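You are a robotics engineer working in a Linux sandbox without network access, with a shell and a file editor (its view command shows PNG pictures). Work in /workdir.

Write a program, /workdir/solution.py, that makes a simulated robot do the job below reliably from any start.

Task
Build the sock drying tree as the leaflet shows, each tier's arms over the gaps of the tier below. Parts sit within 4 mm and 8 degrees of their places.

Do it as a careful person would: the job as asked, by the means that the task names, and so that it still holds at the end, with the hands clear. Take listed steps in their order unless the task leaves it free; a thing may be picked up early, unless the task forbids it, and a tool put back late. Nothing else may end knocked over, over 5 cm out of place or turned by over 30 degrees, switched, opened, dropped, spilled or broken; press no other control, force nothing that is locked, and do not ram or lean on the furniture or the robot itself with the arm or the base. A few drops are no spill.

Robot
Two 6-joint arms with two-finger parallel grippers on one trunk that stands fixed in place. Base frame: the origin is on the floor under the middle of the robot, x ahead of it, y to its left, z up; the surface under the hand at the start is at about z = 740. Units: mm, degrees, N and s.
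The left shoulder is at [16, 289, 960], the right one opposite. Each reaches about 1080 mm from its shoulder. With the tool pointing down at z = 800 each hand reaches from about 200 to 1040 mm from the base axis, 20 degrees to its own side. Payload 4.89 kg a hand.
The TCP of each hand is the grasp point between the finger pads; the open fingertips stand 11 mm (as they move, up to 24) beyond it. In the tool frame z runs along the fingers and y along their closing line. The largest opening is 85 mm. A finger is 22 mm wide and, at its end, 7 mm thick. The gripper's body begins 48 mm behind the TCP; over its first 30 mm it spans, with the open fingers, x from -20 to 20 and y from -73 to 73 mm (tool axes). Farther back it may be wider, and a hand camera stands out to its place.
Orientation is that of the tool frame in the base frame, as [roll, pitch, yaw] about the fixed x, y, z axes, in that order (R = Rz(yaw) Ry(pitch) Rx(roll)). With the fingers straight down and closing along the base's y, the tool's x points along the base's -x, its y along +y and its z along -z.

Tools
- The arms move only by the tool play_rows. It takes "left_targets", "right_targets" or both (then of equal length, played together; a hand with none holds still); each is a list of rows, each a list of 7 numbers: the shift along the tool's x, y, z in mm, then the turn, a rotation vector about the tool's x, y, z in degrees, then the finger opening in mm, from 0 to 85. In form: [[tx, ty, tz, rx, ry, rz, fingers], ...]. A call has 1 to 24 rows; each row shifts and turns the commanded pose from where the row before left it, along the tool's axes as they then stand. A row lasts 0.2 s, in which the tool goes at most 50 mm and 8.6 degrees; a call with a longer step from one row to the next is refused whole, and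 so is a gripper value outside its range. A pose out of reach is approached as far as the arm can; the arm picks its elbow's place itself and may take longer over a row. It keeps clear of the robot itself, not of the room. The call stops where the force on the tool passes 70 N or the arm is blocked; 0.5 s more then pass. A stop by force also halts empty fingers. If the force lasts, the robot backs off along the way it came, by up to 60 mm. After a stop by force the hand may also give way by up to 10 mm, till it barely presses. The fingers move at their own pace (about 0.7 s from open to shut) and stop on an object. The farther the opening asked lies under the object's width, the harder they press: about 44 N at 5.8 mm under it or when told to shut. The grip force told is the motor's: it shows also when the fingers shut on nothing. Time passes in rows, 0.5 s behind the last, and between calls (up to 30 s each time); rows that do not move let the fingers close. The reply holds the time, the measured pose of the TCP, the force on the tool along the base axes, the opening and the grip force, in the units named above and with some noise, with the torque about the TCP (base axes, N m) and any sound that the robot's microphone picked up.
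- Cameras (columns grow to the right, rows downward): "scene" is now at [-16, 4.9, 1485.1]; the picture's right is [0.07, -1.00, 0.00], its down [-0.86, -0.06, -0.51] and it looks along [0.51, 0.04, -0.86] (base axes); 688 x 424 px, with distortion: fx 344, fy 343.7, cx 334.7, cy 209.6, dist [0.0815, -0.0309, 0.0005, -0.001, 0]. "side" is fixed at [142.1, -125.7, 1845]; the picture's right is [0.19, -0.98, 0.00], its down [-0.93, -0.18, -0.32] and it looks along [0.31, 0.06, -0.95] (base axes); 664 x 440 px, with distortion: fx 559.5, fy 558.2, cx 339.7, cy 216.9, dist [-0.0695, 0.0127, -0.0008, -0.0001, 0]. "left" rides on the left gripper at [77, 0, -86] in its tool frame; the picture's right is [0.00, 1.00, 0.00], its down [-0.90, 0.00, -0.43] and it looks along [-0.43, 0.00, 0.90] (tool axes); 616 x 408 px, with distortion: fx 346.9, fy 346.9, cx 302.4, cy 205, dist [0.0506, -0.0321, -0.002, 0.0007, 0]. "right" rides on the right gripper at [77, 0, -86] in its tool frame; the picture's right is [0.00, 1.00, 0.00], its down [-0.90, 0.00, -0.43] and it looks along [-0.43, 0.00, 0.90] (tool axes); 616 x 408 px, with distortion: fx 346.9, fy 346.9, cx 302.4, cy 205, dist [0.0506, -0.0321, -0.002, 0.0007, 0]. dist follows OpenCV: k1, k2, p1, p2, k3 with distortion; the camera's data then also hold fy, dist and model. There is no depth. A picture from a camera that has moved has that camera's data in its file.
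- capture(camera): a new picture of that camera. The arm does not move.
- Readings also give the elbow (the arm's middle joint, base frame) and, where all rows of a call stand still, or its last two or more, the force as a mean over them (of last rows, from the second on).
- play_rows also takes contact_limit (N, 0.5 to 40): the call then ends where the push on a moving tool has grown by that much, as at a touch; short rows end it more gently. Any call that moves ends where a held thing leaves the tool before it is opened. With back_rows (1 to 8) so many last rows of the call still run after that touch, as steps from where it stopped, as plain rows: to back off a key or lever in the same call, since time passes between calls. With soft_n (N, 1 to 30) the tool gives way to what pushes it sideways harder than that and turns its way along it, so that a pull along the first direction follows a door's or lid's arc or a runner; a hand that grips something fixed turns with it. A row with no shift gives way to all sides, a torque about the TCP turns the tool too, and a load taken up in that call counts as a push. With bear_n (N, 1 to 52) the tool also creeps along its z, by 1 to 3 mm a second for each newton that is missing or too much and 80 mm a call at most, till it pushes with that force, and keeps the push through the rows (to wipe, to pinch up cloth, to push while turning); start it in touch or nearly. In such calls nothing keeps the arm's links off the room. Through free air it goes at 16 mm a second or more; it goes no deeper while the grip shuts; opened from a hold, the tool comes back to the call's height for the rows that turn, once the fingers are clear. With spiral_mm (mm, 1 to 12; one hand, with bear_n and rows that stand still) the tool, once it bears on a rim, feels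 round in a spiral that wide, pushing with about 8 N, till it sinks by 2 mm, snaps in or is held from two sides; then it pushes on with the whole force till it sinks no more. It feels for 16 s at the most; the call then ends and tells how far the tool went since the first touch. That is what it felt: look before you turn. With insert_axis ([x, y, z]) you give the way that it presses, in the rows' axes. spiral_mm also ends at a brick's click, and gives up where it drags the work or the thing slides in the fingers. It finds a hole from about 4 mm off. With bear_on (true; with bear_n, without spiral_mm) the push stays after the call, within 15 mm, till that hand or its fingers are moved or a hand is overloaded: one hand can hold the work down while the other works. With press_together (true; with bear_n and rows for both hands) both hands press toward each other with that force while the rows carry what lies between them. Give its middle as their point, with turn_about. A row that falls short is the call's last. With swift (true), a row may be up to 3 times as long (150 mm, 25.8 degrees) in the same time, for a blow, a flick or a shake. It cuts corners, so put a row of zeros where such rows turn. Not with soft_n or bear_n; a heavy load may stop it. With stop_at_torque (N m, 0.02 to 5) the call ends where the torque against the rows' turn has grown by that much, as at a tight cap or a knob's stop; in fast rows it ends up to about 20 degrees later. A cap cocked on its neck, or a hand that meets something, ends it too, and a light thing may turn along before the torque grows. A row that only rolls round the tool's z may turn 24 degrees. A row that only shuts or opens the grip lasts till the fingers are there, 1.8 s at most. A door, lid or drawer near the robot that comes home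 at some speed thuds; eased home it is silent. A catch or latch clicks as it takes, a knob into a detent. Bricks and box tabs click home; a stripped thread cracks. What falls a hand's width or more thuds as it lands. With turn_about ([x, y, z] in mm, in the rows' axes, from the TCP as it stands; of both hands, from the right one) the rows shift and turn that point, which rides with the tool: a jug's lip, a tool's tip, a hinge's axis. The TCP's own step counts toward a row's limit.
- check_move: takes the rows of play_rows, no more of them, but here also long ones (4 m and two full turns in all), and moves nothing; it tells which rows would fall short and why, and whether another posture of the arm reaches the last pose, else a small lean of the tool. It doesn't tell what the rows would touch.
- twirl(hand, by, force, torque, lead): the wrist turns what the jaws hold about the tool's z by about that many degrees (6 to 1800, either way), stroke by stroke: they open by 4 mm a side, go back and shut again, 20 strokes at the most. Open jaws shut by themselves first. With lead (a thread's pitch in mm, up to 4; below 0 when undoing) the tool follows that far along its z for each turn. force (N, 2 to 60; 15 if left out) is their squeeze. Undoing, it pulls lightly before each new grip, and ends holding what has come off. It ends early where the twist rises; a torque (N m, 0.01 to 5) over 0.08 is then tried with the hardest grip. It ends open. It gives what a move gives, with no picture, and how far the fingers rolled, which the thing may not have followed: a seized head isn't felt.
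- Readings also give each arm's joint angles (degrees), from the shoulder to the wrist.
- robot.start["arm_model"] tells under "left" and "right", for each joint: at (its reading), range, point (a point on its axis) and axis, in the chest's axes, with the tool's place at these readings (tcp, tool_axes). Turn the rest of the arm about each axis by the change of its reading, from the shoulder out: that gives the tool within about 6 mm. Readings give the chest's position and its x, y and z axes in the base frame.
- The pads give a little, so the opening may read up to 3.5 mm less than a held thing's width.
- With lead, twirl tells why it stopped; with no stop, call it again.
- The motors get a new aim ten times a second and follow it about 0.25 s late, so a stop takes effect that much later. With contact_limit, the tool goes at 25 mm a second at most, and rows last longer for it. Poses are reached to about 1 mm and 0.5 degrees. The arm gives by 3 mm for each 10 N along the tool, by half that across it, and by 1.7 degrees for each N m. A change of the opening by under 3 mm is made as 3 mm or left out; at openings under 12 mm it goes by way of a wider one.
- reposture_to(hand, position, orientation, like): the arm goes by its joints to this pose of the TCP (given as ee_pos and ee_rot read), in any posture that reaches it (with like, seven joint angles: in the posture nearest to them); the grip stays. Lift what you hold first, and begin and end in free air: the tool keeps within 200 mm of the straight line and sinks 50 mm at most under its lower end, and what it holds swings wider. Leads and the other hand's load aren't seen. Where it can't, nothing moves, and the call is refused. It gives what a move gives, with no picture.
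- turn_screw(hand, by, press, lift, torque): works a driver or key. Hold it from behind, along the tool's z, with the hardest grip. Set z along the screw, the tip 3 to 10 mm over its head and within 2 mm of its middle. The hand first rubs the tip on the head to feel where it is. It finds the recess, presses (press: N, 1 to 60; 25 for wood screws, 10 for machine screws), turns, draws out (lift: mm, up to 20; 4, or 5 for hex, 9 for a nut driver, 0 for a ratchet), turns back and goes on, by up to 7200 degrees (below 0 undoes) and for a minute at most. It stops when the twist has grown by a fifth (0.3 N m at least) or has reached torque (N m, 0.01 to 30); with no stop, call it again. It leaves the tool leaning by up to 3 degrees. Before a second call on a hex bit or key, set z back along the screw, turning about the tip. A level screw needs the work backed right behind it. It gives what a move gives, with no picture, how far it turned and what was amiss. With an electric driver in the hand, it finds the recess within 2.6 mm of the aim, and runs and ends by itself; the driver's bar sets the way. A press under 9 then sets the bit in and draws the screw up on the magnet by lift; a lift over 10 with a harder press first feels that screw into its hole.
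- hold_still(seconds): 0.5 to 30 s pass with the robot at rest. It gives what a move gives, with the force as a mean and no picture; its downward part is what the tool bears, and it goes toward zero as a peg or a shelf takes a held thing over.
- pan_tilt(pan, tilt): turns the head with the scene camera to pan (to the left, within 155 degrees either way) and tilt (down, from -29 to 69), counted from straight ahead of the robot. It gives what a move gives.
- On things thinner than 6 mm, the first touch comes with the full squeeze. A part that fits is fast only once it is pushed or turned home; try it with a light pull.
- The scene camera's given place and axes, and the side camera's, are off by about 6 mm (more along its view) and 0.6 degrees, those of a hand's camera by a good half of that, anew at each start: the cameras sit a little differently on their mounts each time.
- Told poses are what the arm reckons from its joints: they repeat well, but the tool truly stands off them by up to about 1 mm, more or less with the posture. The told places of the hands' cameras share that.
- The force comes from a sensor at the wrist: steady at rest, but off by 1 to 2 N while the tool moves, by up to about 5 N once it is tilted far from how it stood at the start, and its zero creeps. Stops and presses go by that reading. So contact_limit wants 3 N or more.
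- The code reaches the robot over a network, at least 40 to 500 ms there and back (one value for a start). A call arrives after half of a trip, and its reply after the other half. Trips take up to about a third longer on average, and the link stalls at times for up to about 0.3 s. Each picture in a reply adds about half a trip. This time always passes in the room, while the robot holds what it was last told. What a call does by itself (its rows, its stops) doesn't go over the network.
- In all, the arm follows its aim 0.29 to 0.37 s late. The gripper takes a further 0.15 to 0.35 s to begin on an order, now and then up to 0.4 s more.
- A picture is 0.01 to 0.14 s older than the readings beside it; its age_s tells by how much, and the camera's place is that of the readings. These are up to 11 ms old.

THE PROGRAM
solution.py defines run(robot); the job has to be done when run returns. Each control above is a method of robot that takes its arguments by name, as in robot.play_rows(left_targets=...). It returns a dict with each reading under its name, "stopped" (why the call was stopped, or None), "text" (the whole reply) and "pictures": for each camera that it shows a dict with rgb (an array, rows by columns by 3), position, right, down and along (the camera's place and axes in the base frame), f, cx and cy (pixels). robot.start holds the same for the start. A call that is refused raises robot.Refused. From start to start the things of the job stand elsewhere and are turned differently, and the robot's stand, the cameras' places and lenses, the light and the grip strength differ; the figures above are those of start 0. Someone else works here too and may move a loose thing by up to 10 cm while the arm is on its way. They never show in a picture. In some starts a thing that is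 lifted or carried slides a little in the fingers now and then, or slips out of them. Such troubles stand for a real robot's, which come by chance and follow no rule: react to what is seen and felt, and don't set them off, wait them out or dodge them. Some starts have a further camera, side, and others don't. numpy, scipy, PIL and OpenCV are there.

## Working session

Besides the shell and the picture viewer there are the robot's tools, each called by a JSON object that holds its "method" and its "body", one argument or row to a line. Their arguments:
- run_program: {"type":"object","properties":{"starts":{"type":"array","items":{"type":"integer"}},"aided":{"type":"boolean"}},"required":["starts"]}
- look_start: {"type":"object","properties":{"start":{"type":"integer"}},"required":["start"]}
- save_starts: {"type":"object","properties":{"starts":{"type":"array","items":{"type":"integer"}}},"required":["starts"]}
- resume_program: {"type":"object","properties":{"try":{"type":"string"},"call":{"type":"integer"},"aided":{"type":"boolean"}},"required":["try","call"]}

Start 0 reads:
time_s: 0.0
left_ee_pos: [615.9, 90.7, 1053.2]
left_ee_rot: [-180.0, 0.1, 180.0]
left_contact_force: [0.0, 0.0, 0.0]
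left_torque: [0.0, 0.0, 0.0]
left_grip_width: 85.2
left_finger_force: 0.0
left_joint angles: [18.7, 20.0, 0.0, 79.5, 99.5, 90.0, 18.6]
left_elbow: [195.1, 367.0, 1358.9]
right_ee_pos: [649.7, -411.8, 1044.4]
right_ee_rot: [180.0, 0.0, -180.0]
right_contact_force: [0.0, 0.0, 0.0]
right_torque: [0.0, 0.0, 0.0]
right_grip_width: 85.2
right_finger_force: 0.0
right_joint angles: [-12.3, 12.6, 0.0, 90.4, 103.0, 90.0, -12.3]
right_elbow: [151.8, -433.1, 1375.1]
chest position: [0.0, 0.0, 960.0]
chest axes: [[1.0, 0.0, 0.0], [0.0, 1.0, 0.0], [0.0, 0.0, 1.0]]
head pan, tilt: [4.0, 59.5]
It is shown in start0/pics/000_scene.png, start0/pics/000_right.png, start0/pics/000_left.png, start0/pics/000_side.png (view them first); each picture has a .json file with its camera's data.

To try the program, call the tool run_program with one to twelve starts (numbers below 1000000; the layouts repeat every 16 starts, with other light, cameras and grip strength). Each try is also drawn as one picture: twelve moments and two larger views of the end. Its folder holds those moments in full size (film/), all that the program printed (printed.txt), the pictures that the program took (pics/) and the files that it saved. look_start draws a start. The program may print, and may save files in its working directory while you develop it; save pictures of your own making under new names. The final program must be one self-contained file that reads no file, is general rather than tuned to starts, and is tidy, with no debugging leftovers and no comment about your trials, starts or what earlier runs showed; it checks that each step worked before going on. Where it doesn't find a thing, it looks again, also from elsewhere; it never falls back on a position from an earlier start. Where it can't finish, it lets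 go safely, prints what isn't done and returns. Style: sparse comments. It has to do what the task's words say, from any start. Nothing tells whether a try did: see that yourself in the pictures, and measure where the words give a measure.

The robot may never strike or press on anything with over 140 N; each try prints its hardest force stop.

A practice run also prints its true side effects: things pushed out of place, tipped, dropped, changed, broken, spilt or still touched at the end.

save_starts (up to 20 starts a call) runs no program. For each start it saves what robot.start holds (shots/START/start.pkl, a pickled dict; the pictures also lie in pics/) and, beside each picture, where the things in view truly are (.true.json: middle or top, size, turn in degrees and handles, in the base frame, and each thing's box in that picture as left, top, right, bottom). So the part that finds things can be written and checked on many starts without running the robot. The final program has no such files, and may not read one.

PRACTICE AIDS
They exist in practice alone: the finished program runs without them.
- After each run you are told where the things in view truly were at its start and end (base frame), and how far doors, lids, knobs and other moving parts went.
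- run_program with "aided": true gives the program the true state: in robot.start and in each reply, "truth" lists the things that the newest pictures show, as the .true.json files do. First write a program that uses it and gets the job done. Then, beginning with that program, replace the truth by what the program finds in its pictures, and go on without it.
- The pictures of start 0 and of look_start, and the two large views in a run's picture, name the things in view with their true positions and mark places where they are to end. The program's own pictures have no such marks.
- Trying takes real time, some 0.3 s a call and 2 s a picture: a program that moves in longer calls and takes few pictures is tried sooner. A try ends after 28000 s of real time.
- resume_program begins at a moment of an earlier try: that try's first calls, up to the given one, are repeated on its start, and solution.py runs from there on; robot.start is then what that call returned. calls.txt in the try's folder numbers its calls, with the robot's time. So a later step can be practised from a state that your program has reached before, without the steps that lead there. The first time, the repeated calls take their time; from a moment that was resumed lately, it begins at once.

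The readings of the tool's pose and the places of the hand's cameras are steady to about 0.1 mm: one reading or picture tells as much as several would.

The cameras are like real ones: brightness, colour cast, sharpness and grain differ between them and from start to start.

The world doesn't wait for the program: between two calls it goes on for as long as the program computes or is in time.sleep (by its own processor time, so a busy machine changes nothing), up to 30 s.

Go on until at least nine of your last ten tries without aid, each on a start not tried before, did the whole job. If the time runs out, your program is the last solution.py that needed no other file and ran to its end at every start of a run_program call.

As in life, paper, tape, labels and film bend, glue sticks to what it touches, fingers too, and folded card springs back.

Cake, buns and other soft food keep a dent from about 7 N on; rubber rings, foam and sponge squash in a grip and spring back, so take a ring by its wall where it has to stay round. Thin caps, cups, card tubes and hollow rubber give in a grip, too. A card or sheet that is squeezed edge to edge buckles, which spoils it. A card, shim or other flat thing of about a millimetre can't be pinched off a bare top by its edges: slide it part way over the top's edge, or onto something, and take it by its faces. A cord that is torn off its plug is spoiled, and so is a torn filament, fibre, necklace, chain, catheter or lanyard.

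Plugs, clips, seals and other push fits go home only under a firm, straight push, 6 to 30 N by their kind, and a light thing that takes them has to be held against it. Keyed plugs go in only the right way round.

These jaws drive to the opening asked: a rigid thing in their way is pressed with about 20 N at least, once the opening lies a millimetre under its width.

```bash
cd /workdir; ls -laR . | head -50; for f in start0/pics/*.json; do echo $f; cat $f; echo; done; nproc; free -g; python3 -V; pip list 2>/dev/null
```

```text
.:
total 16
drwxr-xr-x  4 agent agent 4096 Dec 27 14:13 .
drwxr-xr-x 22 root  root  4096 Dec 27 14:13 ..
drwxr-xr-x  2 agent agent 4096 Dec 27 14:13 pics
drwxr-xr-x  3 agent agent 4096 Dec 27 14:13 start0

./pics:
total 8
drwxr-xr-x 2 agent agent 4096 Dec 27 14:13 .
drwxr-xr-x 4 agent agent 4096 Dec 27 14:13 ..

./start0:
total 12
drwxr-xr-x 3 agent agent 4096 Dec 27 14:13 .
drwxr-xr-x 4 agent agent 4096 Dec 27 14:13 ..
drwxr-xr-x 2 agent agent 4096 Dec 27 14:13 pics

./start0/pics:
total 1528
drwxr-xr-x 2 agent agent   4096 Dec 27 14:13 .
drwxr-xr-x 3 agent agent   4096 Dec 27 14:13 ..
-rw-r--r-- 1 agent agent    268 Jan  1  1970 000_left.json
-rw-r--r-- 1 agent agent 374842 Jan  1  1970 000_left.png
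-rw-r--r-- 1 agent agent    273 Jan  1  1970 000_right.json
-rw-r--r-- 1 agent agent 315151 Jan  1  1970 000_right.png
-rw-r--r-- 1 agent agent    272 Jan  1  1970 000_scene.json
-rw-r--r-- 1 agent agent 430855 Jan  1  1970 000_scene.png
-rw-r--r-- 1 agent agent    276 Jan  1  1970 000_side.json
-rw-r--r-- 1 agent agent 409673 Jan  1  1970 000_side.png
start0/pics/000_left.json
{"position": [538.4, 90.9, 1140.0], "right": [0.0008, 1.0, -0.0017], "down": [0.9023, 0.0001, 0.431], "along": [0.431, -0.0019, -0.9023], "f": 346.9, "cx": 302.4, "cy": 205.0, "fy": 346.9, "dist": [0.0506, -0.0321, -0.002, 0.0007, 0], "model": "radial", "age_s": 0.04}
start0/pics/000_right.json
{"position": [572.5, -412.3, 1131.4], "right": [0.0002, 1.0, -0.0013], "down": [0.9029, 0.0004, 0.4297], "along": [0.4297, -0.0013, -0.9029], "f": 346.9, "cx": 302.4, "cy": 205.0, "fy": 346.9, "dist": [0.0506, -0.0321, -0.002, 0.0007, 0], "model": "radial", "age_s": 0.023}
start0/pics/000_scene.json
{"position": [-16.0, 4.9, 1485.1], "right": [0.0703, -0.9975, 0.0], "down": [-0.8595, -0.0606, -0.5076], "along": [0.5063, 0.0357, -0.8616], "f": 344.0, "cx": 334.7, "cy": 209.6, "fy": 343.7, "dist": [0.0815, -0.0309, 0.0005, -0.001, 0], "model": "radial", "age_s": 0.026}
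start0/pics/000_side.json
{"position": [142.1, -125.7, 1845.0], "right": [0.1853, -0.9827, 0.0], "down": [-0.9326, -0.1759, -0.315], "along": [0.3096, 0.0584, -0.9491], "f": 559.5, "cx": 339.7, "cy": 216.9, "fy": 558.2, "dist": [-0.0695, 0.0127, -0.0008, -0.0001, 0], "model": "radial", "age_s": 0.029}
2
               total        used        free      shared  buff/cache   available
Mem:               3           0           3           0           0           3
Swap:              0           0           0
Python 3.13.15
```

View /workdir/start0/pics/000_scene.png

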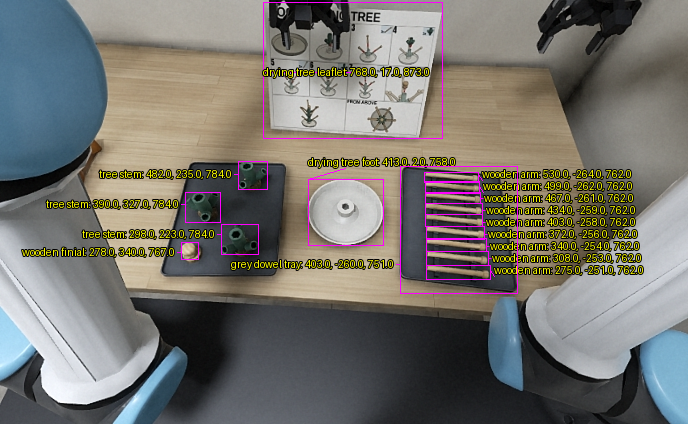

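View /workdir/start0/pics/000_right.png

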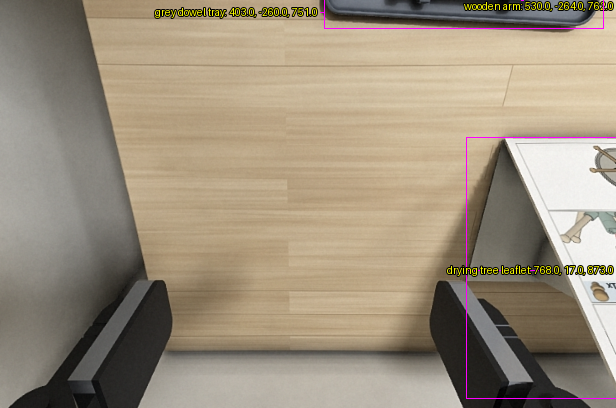

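View /workdir/start0/pics/000_left.png

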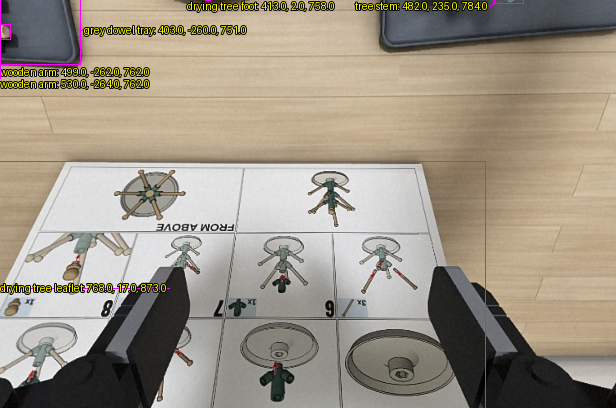

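View /workdir/start0/pics/000_side.png

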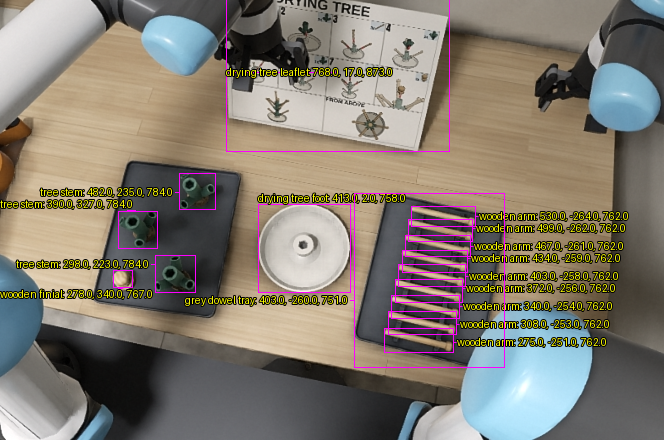

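{"method": "save_starts", "body": {
  "starts": [0,1,2,3,4,5,6,7,8,9,10,11,12,13,14,15]
}}

```text
shots/0: start.pkl, pics/000_scene.true.json, pics/000_right.true.json, pics/000_left.true.json, pics/000_side.true.json
shots/1: start.pkl, pics/000_scene.true.json, pics/000_right.true.json, pics/000_left.true.json, pics/000_side.true.json
shots/2: start.pkl, pics/000_scene.true.json, pics/000_right.true.json, pics/000_left.true.json, pics/000_side.true.json
shots/3: start.pkl, pics/000_scene.true.json, pics/000_right.true.json, pics/000_left.true.json, pics/000_side.true.json
shots/4: start.pkl, pics/000_scene.true.json, pics/000_right.true.json, pics/000_left.true.json, pics/000_side.true.json
shots/5: start.pkl, pics/000_scene.true.json, pics/000_right.true.json, pics/000_left.true.json, pics/000_side.true.json
shots/6: start.pkl, pics/000_scene.true.json, pics/000_right.true.json, pics/000_left.true.json, pics/000_side.true.json
shots/7: start.pkl, pics/000_scene.true.json, pics/000_right.true.json, pics/000_left.true.json, pics/000_side.true.json
shots/8: start.pkl, pics/000_scene.true.json, pics/000_right.true.json, pics/000_left.true.json, pics/000_side.true.json
shots/9: start.pkl, pics/000_scene.true.json, pics/000_right.true.json, pics/000_left.true.json, pics/000_side.true.json
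shots/10: start.pkl, pics/000_scene.true.json, pics/000_right.true.json, pics/000_left.true.json, pics/000_side.true.json
shots/11: start.pkl, pics/000_scene.true.json, pics/000_right.true.json, pics/000_left.true.json, pics/000_side.true.json
shots/12: start.pkl, pics/000_scene.true.json, pics/000_right.true.json, pics/000_left.true.json, pics/000_side.true.json
shots/13: start.pkl, pics/000_scene.true.json, pics/000_right.true.json, pics/000_left.true.json, pics/000_side.true.json
shots/14: start.pkl, pics/000_scene.true.json, pics/000_right.true.json, pics/000_left.true.json, pics/000_side.true.json
shots/15: start.pkl, pics/000_scene.true.json, pics/000_right.true.json, pics/000_left.true.json, pics/000_side.true.json
```

```bash
cd /workdir; ls -R shots/0; cat shots/0/pics/000_scene.true.json; python3 -c "
import pickle
d=pickle.load(open('shots/0/start.pkl','rb'))
for k,v in d.items():
    if k=='pictures':
        for kk,vv in v.items(): print(kk,{a:(b if a!='rgb' else b.shape) for a,b in vv.items()})
    else: print(k,v)
"; python3 -c "import cv2,scipy,numpy;print(cv2.__version__,scipy.__version__,numpy.__version__)"; python3 -c "import matplotlib"; python3 -c "import mujoco"; which gcc
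```

```text
shots/0:
pics
start.pkl

shots/0/pics:
000_left.json
000_left.png
000_left.true.json
000_right.json
000_right.png
000_right.true.json
000_scene.json
000_scene.png
000_scene.true.json
000_side.json
000_side.png
000_side.true.json
{"time_s": 0.0, "things": [{"name": "drying tree foot", "centre": [413.0, 2.0, 758.0], "size": [184.0, 184.0, 36.0], "yaw": 89.0, "tilt": 0, "foot_top_z": [740.0, 776.0], "box": [308, 179, 383, 245]}, {"name": "tree stem", "centre": [482.0, 235.0, 784.0], "size": [69.0, 78.0, 78.0], "yaw": -76.0, "tilt": 0, "foot_top_z": [745.0, 823.0], "handles": [[480.0, 243.0, 812.0]], "box": [238, 161, 267, 189]}, {"name": "wooden arm", "centre": [275.0, -251.0, 762.0], "size": [18.0, 18.0, 132.0], "yaw": 177.0, "tilt": 90, "foot_top_z": [752.0, 772.0], "box": [426, 265, 490, 279]}, {"name": "wooden arm", "centre": [308.0, -253.0, 762.0], "size": [18.0, 18.0, 132.0], "yaw": -3.0, "tilt": 90, "foot_top_z": [752.0, 772.0], "box": [426, 251, 488, 265]}, {"name": "wooden arm", "centre": [340.0, -254.0, 762.0], "size": [18.0, 18.0, 132.0], "yaw": -3.0, "tilt": 90, "foot_top_z": [752.0, 772.0], "box": [426, 238, 486, 251]}, {"name": "tree stem", "centre": [390.0, 327.0, 784.0], "size": [69.0, 78.0, 78.0], "yaw": -36.0, "tilt": 0, "foot_top_z": [745.0, 823.0], "handles": [[384.0, 332.0, 812.0]], "box": [185, 192, 220, 222]}, {"name": "wooden arm", "centre": [372.0, -256.0, 762.0], "size": [18.0, 18.0, 132.0], "yaw": -3.0, "tilt": 90, "foot_top_z": [752.0, 772.0], "box": [426, 226, 484, 239]}, {"name": "wooden arm", "centre": [403.0, -258.0, 762.0], "size": [18.0, 18.0, 132.0], "yaw": -3.0, "tilt": 90, "foot_top_z": [752.0, 772.0], "box": [425, 214, 482, 226]}, {"name": "wooden arm", "centre": [434.0, -259.0, 762.0], "size": [18.0, 18.0, 132.0], "yaw": 177.0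, "tilt": 90, "foot_top_z": [752.0, 772.0], "box": [425, 203, 482, 214]}, {"name": "tree stem", "centre": [298.0, 223.0, 784.0], "size": [69.0, 78.0, 78.0], "yaw": -106.0, "tilt": 0, "foot_top_z": [745.0, 823.0], "handles": [[300.0, 231.0, 812.0]], "box": [221, 224, 258, 254]}, {"name": "wooden arm", "centre": [467.0, -261.0, 762.0], "size": [18.0, 18.0, 132.0], "yaw": -3.0, "tilt": 90, "foot_top_z": [752.0, 772.0], "box": [425, 192, 480, 203]}, {"name": "wooden arm", "centre": [499.0, -262.0, 762.0], "size": [18.0, 18.0, 132.0], "yaw": -3.0, "tilt": 90, "foot_top_z": [752.0, 772.0], "box": [425, 181, 479, 193]}, {"name": "wooden arm", "centre": [530.0, -264.0, 762.0], "size": [18.0, 18.0, 132.0], "yaw": 177.0, "tilt": 90, "foot_top_z": [752.0, 772.0], "box": [424, 172, 478, 182]}, {"name": "wooden finial", "centre": [278.0, 340.0, 767.0], "size": [30.0, 30.0, 44.0], "yaw": -86.0, "tilt": 0, "foot_top_z": [745.0, 789.0], "box": [181, 242, 198, 259]}, {"name": "drying tree leaflet", "centre": [768.0, 17.0, 873.0], "size": [420.0, 193.0, 265.0], "yaw": -90.0, "tilt": 0, "foot_top_z": [740.0, 1005.0], "box": [263, 2, 442, 138]}, {"name": "grey dowel tray", "centre": [403.0, -260.0, 751.0], "size": [250.0, 310.0, 22.0], "yaw": -93.0, "tilt": 0, "foot_top_z": [740.0, 762.0], "box": [400, 166, 517, 293]}]}stopped None
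text time_s: 0.0
left_ee_pos: [615.9, 90.7, 1053.2]
left_ee_rot: [-180.0, 0.1, 180.0]
left_contact_force: [0.0, 0.0, 0.0]
left_torque: [0.0, 0.0, 0.0]
left_grip_width: 85.2
left_finger_force: 0.0
left_joint angles: [18.7, 20.0, 0.0, 79.5, 99.5, 90.0, 18.6]
left_elbow: [195.1, 367.0, 1358.9]
right_ee_pos: [649.7, -411.8, 1044.4]
right_ee_rot: [180.0, 0.0, -180.0]
right_contact_force: [0.0, 0.0, 0.0]
right_torque: [0.0, 0.0, 0.0]
right_grip_width: 85.2
right_finger_force: 0.0
right_joint angles: [-12.3, 12.6, 0.0, 90.4, 103.0, 90.0, -12.3]
right_elbow: [151.8, -433.1, 1375.1]
chest position: [0.0, 0.0, 960.0]
chest axes: [[1.0, 0.0, 0.0], [0.0, 1.0, 0.0], [0.0, 0.0, 1.0]]
head pan, tilt: [4.0, 59.5]
time_s 0.0
left_ee_pos [615.9, 90.7, 1053.2]
left_ee_rot [-180.0, 0.1, 180.0]
left_contact_force [0.0, 0.0, 0.0]
left_torque [0.0, 0.0, 0.0]
left_grip_width 85.2
left_finger_force 0.0
left_joint angles [18.7, 20.0, 0.0, 79.5, 99.5, 90.0, 18.6]
left_elbow [195.1, 367.0, 1358.9]
right_ee_pos [649.7, -411.8, 1044.4]
right_ee_rot [180.0, 0.0, -180.0]
right_contact_force [0.0, 0.0, 0.0]
right_torque [0.0, 0.0, 0.0]
right_grip_width 85.2
right_finger_force 0.0
right_joint angles [-12.3, 12.6, 0.0, 90.4, 103.0, 90.0, -12.3]
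right_elbow [151.8, -433.1, 1375.1]
chest position [0.0, 0.0, 960.0]
chest axes [[1.0, 0.0, 0.0], [0.0, 1.0, 0.0], [0.0, 0.0, 1.0]]
head pan, tilt [4.0, 59.5]
scene {'position': array([ -16. ,    4.9, 1485.1]), 'right': array([ 0.0703, -0.9975,  0.    ]), 'down': array([-0.8595, -0.0606, -0.5076]), 'along': array([ 0.5063,  0.0357, -0.8616]), 'f': 344.0, 'cx': 334.7, 'cy': 209.6, 'fy': 343.7, 'dist': array([ 0.0815, -0.0309,  0.0005, -0.001 ,  0.    ]), 'model': 'radial', 'age_s': 0.026, 'rgb': (424, 688, 3)}
right {'position': array([ 572.5, -412.3, 1131.4]), 'right': array([ 2.0e-04,  1.0e+00, -1.3e-03]), 'down': array([9.029e-01, 4.000e-04, 4.297e-01]), 'along': array([ 0.4297, -0.0013, -0.9029]), 'f': 346.9, 'cx': 302.4, 'cy': 205.0, 'fy': 346.9, 'dist': array([ 0.0506, -0.0321, -0.002 ,  0.0007,  0.    ]), 'model': 'radial', 'age_s': 0.023, 'rgb': (408, 616, 3)}
left {'position': array([ 538.4,   90.9, 1140. ]), 'right': array([ 8.0e-04,  1.0e+00, -1.7e-03]), 'down': array([9.023e-01, 1.000e-04, 4.310e-01]), 'along': array([ 0.431 , -0.0019, -0.9023]), 'f': 346.9, 'cx': 302.4, 'cy': 205.0, 'fy': 346.9, 'dist': array([ 0.0506, -0.0321, -0.002 ,  0.0007,  0.    ]), 'model': 'radial', 'age_s': 0.04, 'rgb': (408, 616, 3)}
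side {'position': array([ 142.1, -125.7, 1845. ]), 'right': array([ 0.1853, -0.9827,  0.    ]), 'down': array([-0.9326, -0.1759, -0.315 ]), 'along': array([ 0.3096,  0.0584, -0.9491]), 'f': 559.5, 'cx': 339.7, 'cy': 216.9, 'fy': 558.2, 'dist': array([-0.0695,  0.0127, -0.0008, -0.0001,  0.    ]), 'model': 'radial', 'age_s': 0.029, 'rgb': (440, 664, 3)}
arm_model {'left': {'at': [18.68, 19.96, 0.0, 79.46, 99.49, 89.99, 18.64], 'range': [[-170.0, 170.0], [-95.0, 112.0], [0.0, 0.0], [2.0, 164.0], [-66.0, 273.0], [-170.0, 170.0], [-175.0, 175.0]], 'point': [[60.0, 420.0, 0.0], [15.8, 289.3, 0.0], [15.8, 289.3, 0.0], [195.2, 366.9, 399.5], [561.5, 243.1, 335.3], [520.9, 122.8, 335.3], [615.7, 90.7, 235.4]], 'axis': [[0.0, 0.0, -1.0], [0.3202, 0.9473, 0.0], [0.0, 0.0, 0.0], [0.3202, 0.9473, 0.0], [-0.3202, -0.9473, 0.0], [0.9473, -0.3202, 0.0012], [-0.0011, 0.0005, 1.0]], 'slides': [False, False, False, False, False, False, False], 'tcp': [615.8, 90.6, 93.4], 'tool_axes': [[-1.0, 0.0007, -0.0011], [0.0007, 1.0, -0.0005], [0.0011, -0.0005, -1.0]]}, 'right': {'at': [-12.33, 12.6, 0.0, 90.45, 103.03, 90.0, -12.31], 'range': [[-170.0, 170.0], [-95.0, 112.0], [0.0, 0.0], [2.0, 164.0], [-66.0, 273.0], [-170.0, 170.0], [-175.0, 175.0]], 'point': [[60.0, -420.0, 0.0], [89.5, -285.2, 0.0], [89.5, -285.2, 0.0], [152.1, -433.0, 414.8], [525.2, -514.5, 326.3], [552.3, -390.4, 326.3], [649.9, -411.8, 226.2]], 'axis': [[0.0, 0.0, 1.0], [0.2135, 0.9769, 0.0], [0.0, 0.0, 0.0], [0.2135, 0.9769, 0.0], [-0.2135, -0.9769, 0.0], [-0.9769, 0.2135, 0.0003], [-0.0003, 0.0, -1.0]], 'slides': [False, False, False, False, False, False, False], 'tcp': [649.9, -411.7, 84.2], 'tool_axes': [[-1.0, 0.0002, 0.0003], [0.0002, 1.0, 0.0], [-0.0003, 0.0, -1.0]]}}
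4.12.0 1.16.1 2.3.5Traceback (most recent call last):
  File "<string>", line 1, in <module>
    import matplotlib
ModuleNotFoundError: No module named 'matplotlib'
which: no gcc in (/usr/local/sbin:/usr/local/bin:/usr/sbin:/usr/bin:/sbin:/bin)
```

```bash
cd /workdir; cat > /tmp/mont.py <<'E'
import pickle,numpy as np,cv2
ims=[]
for s in range(16):
    d=pickle.load(open(f'shots/{s}/start.pkl','rb'))
    im=d['pictures']['scene']['rgb'][:,:,::-1].copy()
    print(s,im.shape,list(d['pictures']),d['left_ee_pos'],d['right_ee_pos'],d['left_ee_rot'],d['right_ee_rot'],d['chest position'],d['head pan, tilt'],[ (k,v['rgb'].shape,v['f']) for k,v in d['pictures'].items()])
    im=cv2.resize(im,(688,424))
    cv2.putText(im,str(s),(10,30),0,1,(0,0,255),2)
    ims.append(im)
for k in range(2):
    cv2.imwrite(f'/tmp/m{k}.png',np.vstack([np.hstack(ims[k*8+i*2:k*8+i*2+2]) for i in range(4)]))
E
python3 /tmp/mont.py; python3 - <<'E'
import json
for s in range(16):
    T={}
    for c in ['scene','side','left','right']:
        try: t=json.load(open(f'/workdir/shots/{s}/pics/000_{c}.true.json'))['things']
        except: continue
        for x in t: T[(x['name'],tuple(x['centre']))]=x
    print('--',s)
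    n=0
    for k,x in sorted(T.items()):
        if x['name']=='wooden arm':
            n+=1
            if n>1: continue
        print('  ',x['name'],x['centre'],x['size'],x['yaw'],x['tilt'],x['foot_top_z'])
    print('   arms',n)
E
```

```text
0 (424, 688, 3) ['scene', 'right', 'left', 'side'] [615.9, 90.7, 1053.2] [649.7, -411.8, 1044.4] [-180.0, 0.1, 180.0] [180.0, 0.0, -180.0] [0.0, 0.0, 960.0] [4.0, 59.5] [('scene', (424, 688, 3), 344.0), ('right', (408, 616, 3), 346.9), ('left', (408, 616, 3), 346.9), ('side', (440, 664, 3), 559.5)]
1 (424, 688, 3) ['scene', 'right', 'left', 'side'] [642.2, 74.8, 1015.4] [502.6, -475.2, 1081.1] [179.9, -0.1, -180.0] [180.0, 0.1, -180.0] [0.1, 0.0, 960.1] [0.4, 60.6] [('scene', (424, 688, 3), 295.5), ('right', (408, 616, 3), 346.9), ('left', (408, 616, 3), 346.9), ('side', (440, 664, 3), 506.5)]
2 (424, 688, 3) ['scene', 'right', 'left', 'side'] [555.6, 70.9, 1047.0] [632.1, -415.0, 984.1] [-179.9, 0.0, -180.0] [179.9, -0.1, -179.9] [0.1, 0.1, 959.9] [-0.9, 54.2] [('scene', (424, 688, 3), 285.6), ('right', (408, 616, 3), 346.9), ('left', (408, 616, 3), 346.9), ('side', (440, 664, 3), 559.5)]
3 (424, 688, 3) ['scene', 'right', 'left', 'side'] [617.0, 148.9, 1019.3] [533.2, -339.8, 1035.2] [180.0, 0.0, 180.0] [180.0, 0.0, 180.0] [-0.1, -0.1, 959.9] [10.2, 57.1] [('scene', (424, 688, 3), 300.7), ('right', (408, 616, 3), 346.9), ('left', (408, 616, 3), 346.9), ('side', (440, 664, 3), 559.5)]
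4 (424, 688, 3) ['scene', 'right', 'left', 'side'] [550.6, 101.7, 1064.5] [556.2, -357.5, 987.8] [-180.0, -0.1, 180.0] [180.0, 0.0, 180.0] [0.1, -0.1, 960.2] [3.2, 55.6] [('scene', (424, 688, 3), 281.3), ('right', (408, 616, 3), 346.9), ('left', (408, 616, 3), 346.9), ('side', (440, 664, 3), 506.9)]
5 (424, 688, 3) ['scene', 'right', 'left', 'side'] [560.5, 18.5, 1073.8] [531.4, -597.7, 1048.3] [-179.9, 0.0, -179.9] [-180.0, 0.3, -179.8] [0.0, -0.2, 960.0] [-11.7, 59.2] [('scene', (424, 688, 3), 271.5), ('right', (408, 616, 3), 346.9), ('left', (408, 616, 3), 346.9), ('side', (440, 664, 3), 437.1)]
6 (424, 688, 3) ['scene', 'right', 'left', 'side'] [573.8, 203.4, 981.1] [640.2, -429.8, 1024.0] [180.0, 0.0, 179.9] [180.0, 0.0, -180.0] [0.2, 0.0, 960.2] [5.9, 58.0] [('scene', (424, 688, 3), 284.2), ('right', (408, 616, 3), 346.9), ('left', (408, 616, 3), 346.9), ('side', (440, 664, 3), 506.0)]
7 (424, 688, 3) ['scene', 'right', 'left', 'side'] [528.3, 187.8, 1066.2] [698.1, -336.4, 1005.9] [-180.0, 0.0, -179.9] [-180.0, 0.0, -180.0] [-0.0, -0.0, 960.0] [9.2, 57.4] [('scene', (424, 688, 3), 344.8), ('right', (408, 616, 3), 346.9), ('left', (408, 616, 3), 346.9), ('side', (440, 664, 3), 466.2)]
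8 (424, 688, 3) ['scene', 'right', 'left', 'side'] [547.3, 119.9, 1079.3] [520.1, -446.0, 1070.6] [-180.0, 0.0, 180.0] [-179.9, 0.1, -180.0] [-0.0, -0.1, 960.2] [0.1, 60.2] [('scene', (424, 688, 3), 264.4), ('right', (408, 616, 3), 346.9), ('left', (408, 616, 3), 346.9), ('side', (440, 664, 3), 491.1)]
9 (424, 688, 3) ['scene', 'right', 'left', 'side'] [549.4, 109.5, 1036.2] [600.8, -414.1, 992.9] [-180.0, 0.0, 179.9] [179.9, -0.1, -179.9] [-0.0, 0.0, 960.1] [8.4, 58.0] [('scene', (424, 688, 3), 331.6), ('right', (408, 616, 3), 346.9), ('left', (408, 616, 3), 346.9), ('side', (440, 664, 3), 426.5)]
10 (424, 688, 3) ['scene', 'right', 'left', 'side'] [579.8, 183.2, 1086.9] [624.8, -331.3, 1048.0] [180.0, 0.0, 180.0] [180.0, 0.0, -180.0] [-0.1, -0.1, 960.0] [4.2, 57.0] [('scene', (424, 688, 3), 302.5), ('right', (408, 616, 3), 346.9), ('left', (408, 616, 3), 346.9), ('side', (440, 664, 3), 524.2)]
11 (424, 688, 3) ['scene', 'right', 'left', 'side'] [559.6, 30.2, 1018.0] [625.9, -416.8, 1015.5] [-180.0, 0.0, -180.0] [180.0, 0.0, -180.0] [0.1, 0.0, 959.9] [-0.5, 51.0] [('scene', (424, 688, 3), 292.3), ('right', (408, 616, 3), 346.9), ('left', (408, 616, 3), 346.9), ('side', (440, 664, 3), 347.1)]
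12 (424, 688, 3) ['scene', 'right', 'left', 'side'] [641.0, 164.9, 1050.2] [687.7, -337.1, 1062.1] [-180.0, 0.0, -179.9] [-180.0, 0.0, -180.0] [-0.0, -0.0, 959.9] [1.5, 55.6] [('scene', (424, 688, 3), 292.6), ('right', (408, 616, 3), 346.9), ('left', (408, 616, 3), 346.9), ('side', (440, 664, 3), 542.2)]
13 (424, 688, 3) ['scene', 'right', 'left', 'side'] [558.6, 42.7, 1041.3] [487.7, -343.2, 1039.5] [180.0, 0.0, -180.0] [-179.9, -0.1, -180.0] [-0.2, -0.0, 960.1] [-7.3, 56.2] [('scene', (424, 688, 3), 339.5), ('right', (408, 616, 3), 346.9), ('left', (408, 616, 3), 346.9), ('side', (440, 664, 3), 349.4)]
14 (424, 688, 3) ['scene', 'right', 'left', 'side'] [618.4, 155.3, 1055.8] [518.0, -214.0, 1058.6] [180.0, 0.0, -180.0] [180.0, 0.1, 180.0] [0.1, 0.0, 960.0] [6.2, 57.0] [('scene', (424, 688, 3), 344.8), ('right', (408, 616, 3), 346.9), ('left', (408, 616, 3), 346.9), ('side', (440, 664, 3), 559.5)]
15 (424, 688, 3) ['scene', 'right', 'left', 'side'] [562.5, 188.7, 1011.5] [593.2, -357.5, 1012.1] [-180.0, 0.0, -179.9] [180.0, 0.0, -179.9] [-0.1, 0.1, 960.0] [7.6, 49.4] [('scene', (424, 688, 3), 326.9), ('right', (408, 616, 3), 346.9), ('left', (408, 616, 3), 346.9), ('side', (440, 664, 3), 373.7)]
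-- 0
   drying tree foot [413.0, 2.0, 758.0] [184.0, 184.0, 36.0] 89.0 0 [740.0, 776.0]
   drying tree leaflet [768.0, 17.0, 873.0] [420.0, 193.0, 265.0] -90.0 0 [740.0, 1005.0]
   grey dowel tray [403.0, -260.0, 751.0] [250.0, 310.0, 22.0] -93.0 0 [740.0, 762.0]
   tree stem [298.0, 223.0, 784.0] [69.0, 78.0, 78.0] -106.0 0 [745.0, 823.0]
   tree stem [390.0, 327.0, 784.0] [69.0, 78.0, 78.0] -36.0 0 [745.0, 823.0]
   tree stem [482.0, 235.0, 784.0] [69.0, 78.0, 78.0] -76.0 0 [745.0, 823.0]
   wooden arm [275.0, -251.0, 762.0] [18.0, 18.0, 132.0] 177.0 90 [752.0, 772.0]
   wooden finial [278.0, 340.0, 767.0] [30.0, 30.0, 44.0] -86.0 0 [745.0, 789.0]
   arms 9
-- 1
   drying tree foot [344.0, -7.0, 758.0] [184.0, 184.0, 36.0] 82.0 0 [740.0, 776.0]
   drying tree leaflet [788.0, 30.0, 873.0] [420.0, 193.0, 265.0] -108.0 0 [740.0, 1005.0]
   grey dowel tray [411.0, -317.0, 751.0] [250.0, 310.0, 22.0] -81.0 0 [740.0, 762.0]
   tree stem [328.0, 277.0, 784.0] [69.0, 78.0, 78.0] -110.0 0 [745.0, 823.0]
   tree stem [427.0, 376.0, 784.0] [69.0, 78.0, 78.0] -40.0 0 [745.0, 823.0]
   tree stem [513.0, 278.0, 784.0] [69.0, 78.0, 78.0] -80.0 0 [745.0, 823.0]
   wooden arm [284.0, -336.0, 762.0] [18.0, 18.0, 132.0] -171.0 90 [752.0, 772.0]
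   wooden finial [315.0, 395.0, 767.0] [30.0, 30.0, 44.0] -90.0 0 [745.0, 789.0]
   arms 9
-- 2
   drying tree foot [536.0, -4.0, 758.0] [184.0, 184.0, 36.0] -146.0 0 [740.0, 776.0]
   drying tree leaflet [854.0, 56.0, 873.0] [420.0, 193.0, 265.0] -109.0 0 [740.0, 1005.0]
   grey dowel tray [505.0, -309.0, 751.0] [250.0, 310.0, 22.0] -83.0 0 [740.0, 762.0]
   tree stem [426.0, 232.0, 784.0] [69.0, 78.0, 78.0] -107.0 0 [745.0, 823.0]
   tree stem [520.0, 335.0, 784.0] [69.0, 78.0, 78.0] -37.0 0 [745.0, 823.0]
   tree stem [610.0, 242.0, 784.0] [69.0, 78.0, 78.0] -77.0 0 [745.0, 823.0]
   wooden arm [377.0, -323.0, 762.0] [18.0, 18.0, 132.0] -173.0 90 [752.0, 772.0]
   wooden finial [407.0, 349.0, 767.0] [30.0, 30.0, 44.0] -87.0 0 [745.0, 789.0]
   arms 9
-- 3
   drying tree foot [439.0, 4.0, 758.0] [184.0, 184.0, 36.0] -13.0 0 [740.0, 776.0]
   drying tree leaflet [826.0, -17.0, 873.0] [420.0, 193.0, 265.0] -90.0 0 [740.0, 1005.0]
   grey dowel tray [462.0, -250.0, 751.0] [250.0, 310.0, 22.0] -90.0 0 [740.0, 762.0]
   tree stem [348.0, 284.0, 784.0] [69.0, 78.0, 78.0] -110.0 0 [745.0, 823.0]
   tree stem [447.0, 381.0, 784.0] [69.0, 78.0, 78.0] -40.0 0 [745.0, 823.0]
   tree stem [532.0, 284.0, 784.0] [69.0, 78.0, 78.0] -80.0 0 [745.0, 823.0]
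   wooden arm [333.0, -248.0, 762.0] [18.0, 18.0, 132.0] -180.0 90 [752.0, 772.0]
   wooden finial [335.0, 401.0, 767.0] [30.0, 30.0, 44.0] -90.0 0 [745.0, 789.0]
   arms 9
-- 4
   drying tree foot [526.0, -23.0, 758.0] [184.0, 184.0, 36.0] -20.0 0 [740.0, 776.0]
   grey dowel tray [503.0, -308.0, 751.0] [250.0, 310.0, 22.0] -86.0 0 [740.0, 762.0]
   grey stem tray [510.0, 284.0, 751.0] [250.0, 310.0, 23.0] -96.0 0 [740.0, 763.0]
   tree stem [412.0, 241.0, 784.0] [69.0, 78.0, 78.0] -116.0 0 [745.0, 823.0]
   tree stem [520.0, 328.0, 784.0] [69.0, 78.0, 78.0] -46.0 0 [745.0, 823.0]
   tree stem [596.0, 223.0, 784.0] [69.0, 78.0, 78.0] -86.0 0 [745.0, 823.0]
   wooden arm [375.0, -314.0, 762.0] [18.0, 18.0, 132.0] -176.0 90 [752.0, 772.0]
   wooden finial [411.0, 359.0, 767.0] [30.0, 30.0, 44.0] -96.0 0 [745.0, 789.0]
   arms 9
-- 5
   drying tree foot [493.0, -57.0, 758.0] [184.0, 184.0, 36.0] 75.0 0 [740.0, 776.0]
   drying tree leaflet [838.0, -14.0, 873.0] [420.0, 193.0, 265.0] -108.0 0 [740.0, 1005.0]
   grey dowel tray [459.0, -381.0, 751.0] [250.0, 310.0, 22.0] -85.0 0 [740.0, 762.0]
   tree stem [346.0, 198.0, 784.0] [69.0, 78.0, 78.0] -106.0 0 [745.0, 823.0]
   tree stem [438.0, 301.0, 784.0] [69.0, 78.0, 78.0] -36.0 0 [745.0, 823.0]
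   tree stem [530.0, 209.0, 784.0] [69.0, 78.0, 78.0] -76.0 0 [745.0, 823.0]
   wooden arm [331.0, -390.0, 762.0] [18.0, 18.0, 132.0] -175.0 90 [752.0, 772.0]
   wooden finial [326.0, 314.0, 767.0] [30.0, 30.0, 44.0] -86.0 0 [745.0, 789.0]
   arms 9
-- 6
   drying tree foot [447.0, 66.0, 758.0] [184.0, 184.0, 36.0] 109.0 0 [740.0, 776.0]
   drying tree leaflet [822.0, 55.0, 873.0] [420.0, 193.0, 265.0] -90.0 0 [740.0, 1005.0]
   grey stem tray [434.0, 412.0, 751.0] [250.0, 310.0, 23.0] -88.0 0 [740.0, 763.0]
   tree stem [344.0, 356.0, 784.0] [69.0, 78.0, 78.0] -108.0 0 [745.0, 823.0]
   tree stem [439.0, 457.0, 784.0] [69.0, 78.0, 78.0] -38.0 0 [745.0, 823.0]
   tree stem [528.0, 363.0, 784.0] [69.0, 78.0, 78.0] -78.0 0 [745.0, 823.0]
   wooden arm [337.0, -256.0, 762.0] [18.0, 18.0, 132.0] -176.0 90 [752.0, 772.0]
   wooden finial [327.0, 474.0, 767.0] [30.0, 30.0, 44.0] -88.0 0 [745.0, 789.0]
   arms 9
-- 7
   drying tree foot [482.0, 46.0, 758.0] [184.0, 184.0, 36.0] -94.0 0 [740.0, 776.0]
   grey dowel tray [460.0, -230.0, 751.0] [250.0, 310.0, 22.0] -80.0 0 [740.0, 762.0]
   grey stem tray [463.0, 351.0, 751.0] [250.0, 310.0, 23.0] -83.0 0 [740.0, 763.0]
   tree stem [377.0, 287.0, 784.0] [69.0, 78.0, 78.0] -103.0 0 [745.0, 823.0]
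   tree stem [463.0, 396.0, 784.0] [69.0, 78.0, 78.0] -33.0 0 [745.0, 823.0]
   tree stem [560.0, 310.0, 784.0] [69.0, 78.0, 78.0] -73.0 0 [745.0, 823.0]
   wooden arm [333.0, -251.0, 762.0] [18.0, 18.0, 132.0] -170.0 90 [752.0, 772.0]
   wooden finial [350.0, 403.0, 767.0] [30.0, 30.0, 44.0] -83.0 0 [745.0, 789.0]
   arms 9
-- 8
   drying tree foot [385.0, 19.0, 758.0] [184.0, 184.0, 36.0] -21.0 0 [740.0, 776.0]
   drying tree leaflet [771.0, 11.0, 873.0] [420.0, 193.0, 265.0] -78.0 0 [740.0, 1005.0]
   grey dowel tray [418.0, -273.0, 751.0] [250.0, 310.0, 22.0] -90.0 0 [740.0, 762.0]
   tree stem [313.0, 266.0, 784.0] [69.0, 78.0, 78.0] -118.0 0 [745.0, 823.0]
   tree stem [425.0, 349.0, 784.0] [69.0, 78.0, 78.0] -48.0 0 [745.0, 823.0]
   tree stem [496.0, 241.0, 784.0] [69.0, 78.0, 78.0] -88.0 0 [745.0, 823.0]
   wooden arm [289.0, -272.0, 762.0] [18.0, 18.0, 132.0] -180.0 90 [752.0, 772.0]
   wooden finial [317.0, 384.0, 767.0] [30.0, 30.0, 44.0] -98.0 0 [745.0, 789.0]
   arms 9
-- 9
   drying tree foot [505.0, 52.0, 758.0] [184.0, 184.0, 36.0] 70.0 0 [740.0, 776.0]
   drying tree leaflet [816.0, 4.0, 873.0] [420.0, 193.0, 265.0] -99.0 0 [740.0, 1005.0]
   grey dowel tray [458.0, -235.0, 751.0] [250.0, 310.0, 22.0] -82.0 0 [740.0, 762.0]
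   tree stem [344.0, 274.0, 784.0] [69.0, 78.0, 78.0] -112.0 0 [745.0, 823.0]
   tree stem [447.0, 367.0, 784.0] [69.0, 78.0, 78.0] -42.0 0 [745.0, 823.0]
   tree stem [528.0, 266.0, 784.0] [69.0, 78.0, 78.0] -82.0 0 [745.0, 823.0]
   wooden arm [330.0, -251.0, 762.0] [18.0, 18.0, 132.0] -172.0 90 [752.0, 772.0]
   wooden finial [337.0, 392.0, 767.0] [30.0, 30.0, 44.0] -92.0 0 [745.0, 789.0]
   arms 9
-- 10
   drying tree foot [485.0, 35.0, 758.0] [184.0, 184.0, 36.0] 32.0 0 [740.0, 776.0]
   drying tree leaflet [838.0, 106.0, 873.0] [420.0, 193.0, 265.0] -92.0 0 [740.0, 1005.0]
   grey dowel tray [469.0, -269.0, 751.0] [250.0, 310.0, 22.0] -85.0 0 [740.0, 762.0]
   tree stem [359.0, 289.0, 784.0] [69.0, 78.0, 78.0] -118.0 0 [745.0, 823.0]
   tree stem [471.0, 371.0, 784.0] [69.0, 78.0, 78.0] -48.0 0 [745.0, 823.0]
   tree stem [541.0, 262.0, 784.0] [69.0, 78.0, 78.0] -88.0 0 [745.0, 823.0]
   wooden arm [341.0, -279.0, 762.0] [18.0, 18.0, 132.0] -175.0 90 [752.0, 772.0]
   wooden finial [363.0, 407.0, 767.0] [30.0, 30.0, 44.0] -98.0 0 [745.0, 789.0]
   arms 9
-- 11
   drying tree foot [615.0, -61.0, 758.0] [184.0, 184.0, 36.0] 80.0 0 [740.0, 776.0]
   grey dowel tray [567.0, -336.0, 751.0] [250.0, 310.0, 22.0] -92.0 0 [740.0, 762.0]
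   grey stem tray [571.0, 255.0, 751.0] [250.0, 310.0, 23.0] -93.0 0 [740.0, 763.0]
   tree stem [475.0, 208.0, 784.0] [69.0, 78.0, 78.0] -113.0 0 [745.0, 823.0]
   tree stem [580.0, 299.0, 784.0] [69.0, 78.0, 78.0] -43.0 0 [745.0, 823.0]
   tree stem [659.0, 197.0, 784.0] [69.0, 78.0, 78.0] -83.0 0 [745.0, 823.0]
   wooden arm [439.0, -330.0, 762.0] [18.0, 18.0, 132.0] 178.0 90 [752.0, 772.0]
   wooden finial [470.0, 326.0, 767.0] [30.0, 30.0, 44.0] -93.0 0 [745.0, 789.0]
   arms 9
-- 12
   drying tree foot [477.0, 45.0, 758.0] [184.0, 184.0, 36.0] 111.0 0 [740.0, 776.0]
   drying tree leaflet [835.0, 80.0, 873.0] [420.0, 193.0, 265.0] -82.0 0 [740.0, 1005.0]
   grey dowel tray [513.0, -264.0, 751.0] [250.0, 310.0, 22.0] -89.0 0 [740.0, 762.0]
   tree stem [417.0, 296.0, 784.0] [69.0, 78.0, 78.0] -117.0 0 [745.0, 823.0]
   tree stem [528.0, 380.0, 784.0] [69.0, 78.0, 78.0] -47.0 0 [745.0, 823.0]
   tree stem [600.0, 273.0, 784.0] [69.0, 78.0, 78.0] -87.0 0 [745.0, 823.0]
   wooden arm [384.0, -264.0, 762.0] [18.0, 18.0, 132.0] -179.0 90 [752.0, 772.0]
   wooden finial [420.0, 414.0, 767.0] [30.0, 30.0, 44.0] -97.0 0 [745.0, 789.0]
   arms 9
-- 13
   drying tree foot [453.0, -33.0, 758.0] [184.0, 184.0, 36.0] -20.0 0 [740.0, 776.0]
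   grey dowel tray [510.0, -321.0, 751.0] [250.0, 310.0, 22.0] -79.0 0 [740.0, 762.0]
   grey stem tray [497.0, 249.0, 751.0] [250.0, 310.0, 23.0] -85.0 0 [740.0, 763.0]
   tree stem [409.0, 189.0, 784.0] [69.0, 78.0, 78.0] -105.0 0 [745.0, 823.0]
   tree stem [500.0, 294.0, 784.0] [69.0, 78.0, 78.0] -35.0 0 [745.0, 823.0]
   tree stem [593.0, 204.0, 784.0] [69.0, 78.0, 78.0] -75.0 0 [745.0, 823.0]
   wooden arm [383.0, -343.0, 762.0] [18.0, 18.0, 132.0] -169.0 90 [752.0, 772.0]
   wooden finial [387.0, 305.0, 767.0] [30.0, 30.0, 44.0] -85.0 0 [745.0, 789.0]
   arms 9
-- 14
   drying tree foot [486.0, 84.0, 758.0] [184.0, 184.0, 36.0] 63.0 0 [740.0, 776.0]
   drying tree leaflet [774.0, 4.0, 873.0] [420.0, 193.0, 265.0] -93.0 0 [740.0, 1005.0]
   grey dowel tray [454.0, -217.0, 751.0] [250.0, 310.0, 22.0] -89.0 0 [740.0, 762.0]
   tree stem [357.0, 320.0, 784.0] [69.0, 78.0, 78.0] -106.0 0 [745.0, 823.0]
   tree stem [449.0, 424.0, 784.0] [69.0, 78.0, 78.0] -36.0 0 [745.0, 823.0]
   tree stem [540.0, 332.0, 784.0] [69.0, 78.0, 78.0] -76.0 0 [745.0, 823.0]
   wooden arm [325.0, -217.0, 762.0] [18.0, 18.0, 132.0] -179.0 90 [752.0, 772.0]
   wooden finial [336.0, 437.0, 767.0] [30.0, 30.0, 44.0] -86.0 0 [745.0, 789.0]
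   arms 9
-- 15
   drying tree foot [603.0, 46.0, 758.0] [184.0, 184.0, 36.0] -49.0 0 [740.0, 776.0]
   grey dowel tray [657.0, -283.0, 751.0] [250.0, 310.0, 22.0] -87.0 0 [740.0, 762.0]
   grey stem tray [657.0, 365.0, 751.0] [250.0, 310.0, 23.0] -86.0 0 [740.0, 763.0]
   tree stem [568.0, 306.0, 784.0] [69.0, 78.0, 78.0] -106.0 0 [745.0, 823.0]
   tree stem [659.0, 411.0, 784.0] [69.0, 78.0, 78.0] -36.0 0 [745.0, 823.0]
   tree stem [752.0, 320.0, 784.0] [69.0, 78.0, 78.0] -76.0 0 [745.0, 823.0]
   wooden arm [529.0, -288.0, 762.0] [18.0, 18.0, 132.0] -177.0 90 [752.0, 772.0]
   wooden finial [547.0, 422.0, 767.0] [30.0, 30.0, 44.0] -86.0 0 [745.0, 789.0]
   arms 9
```

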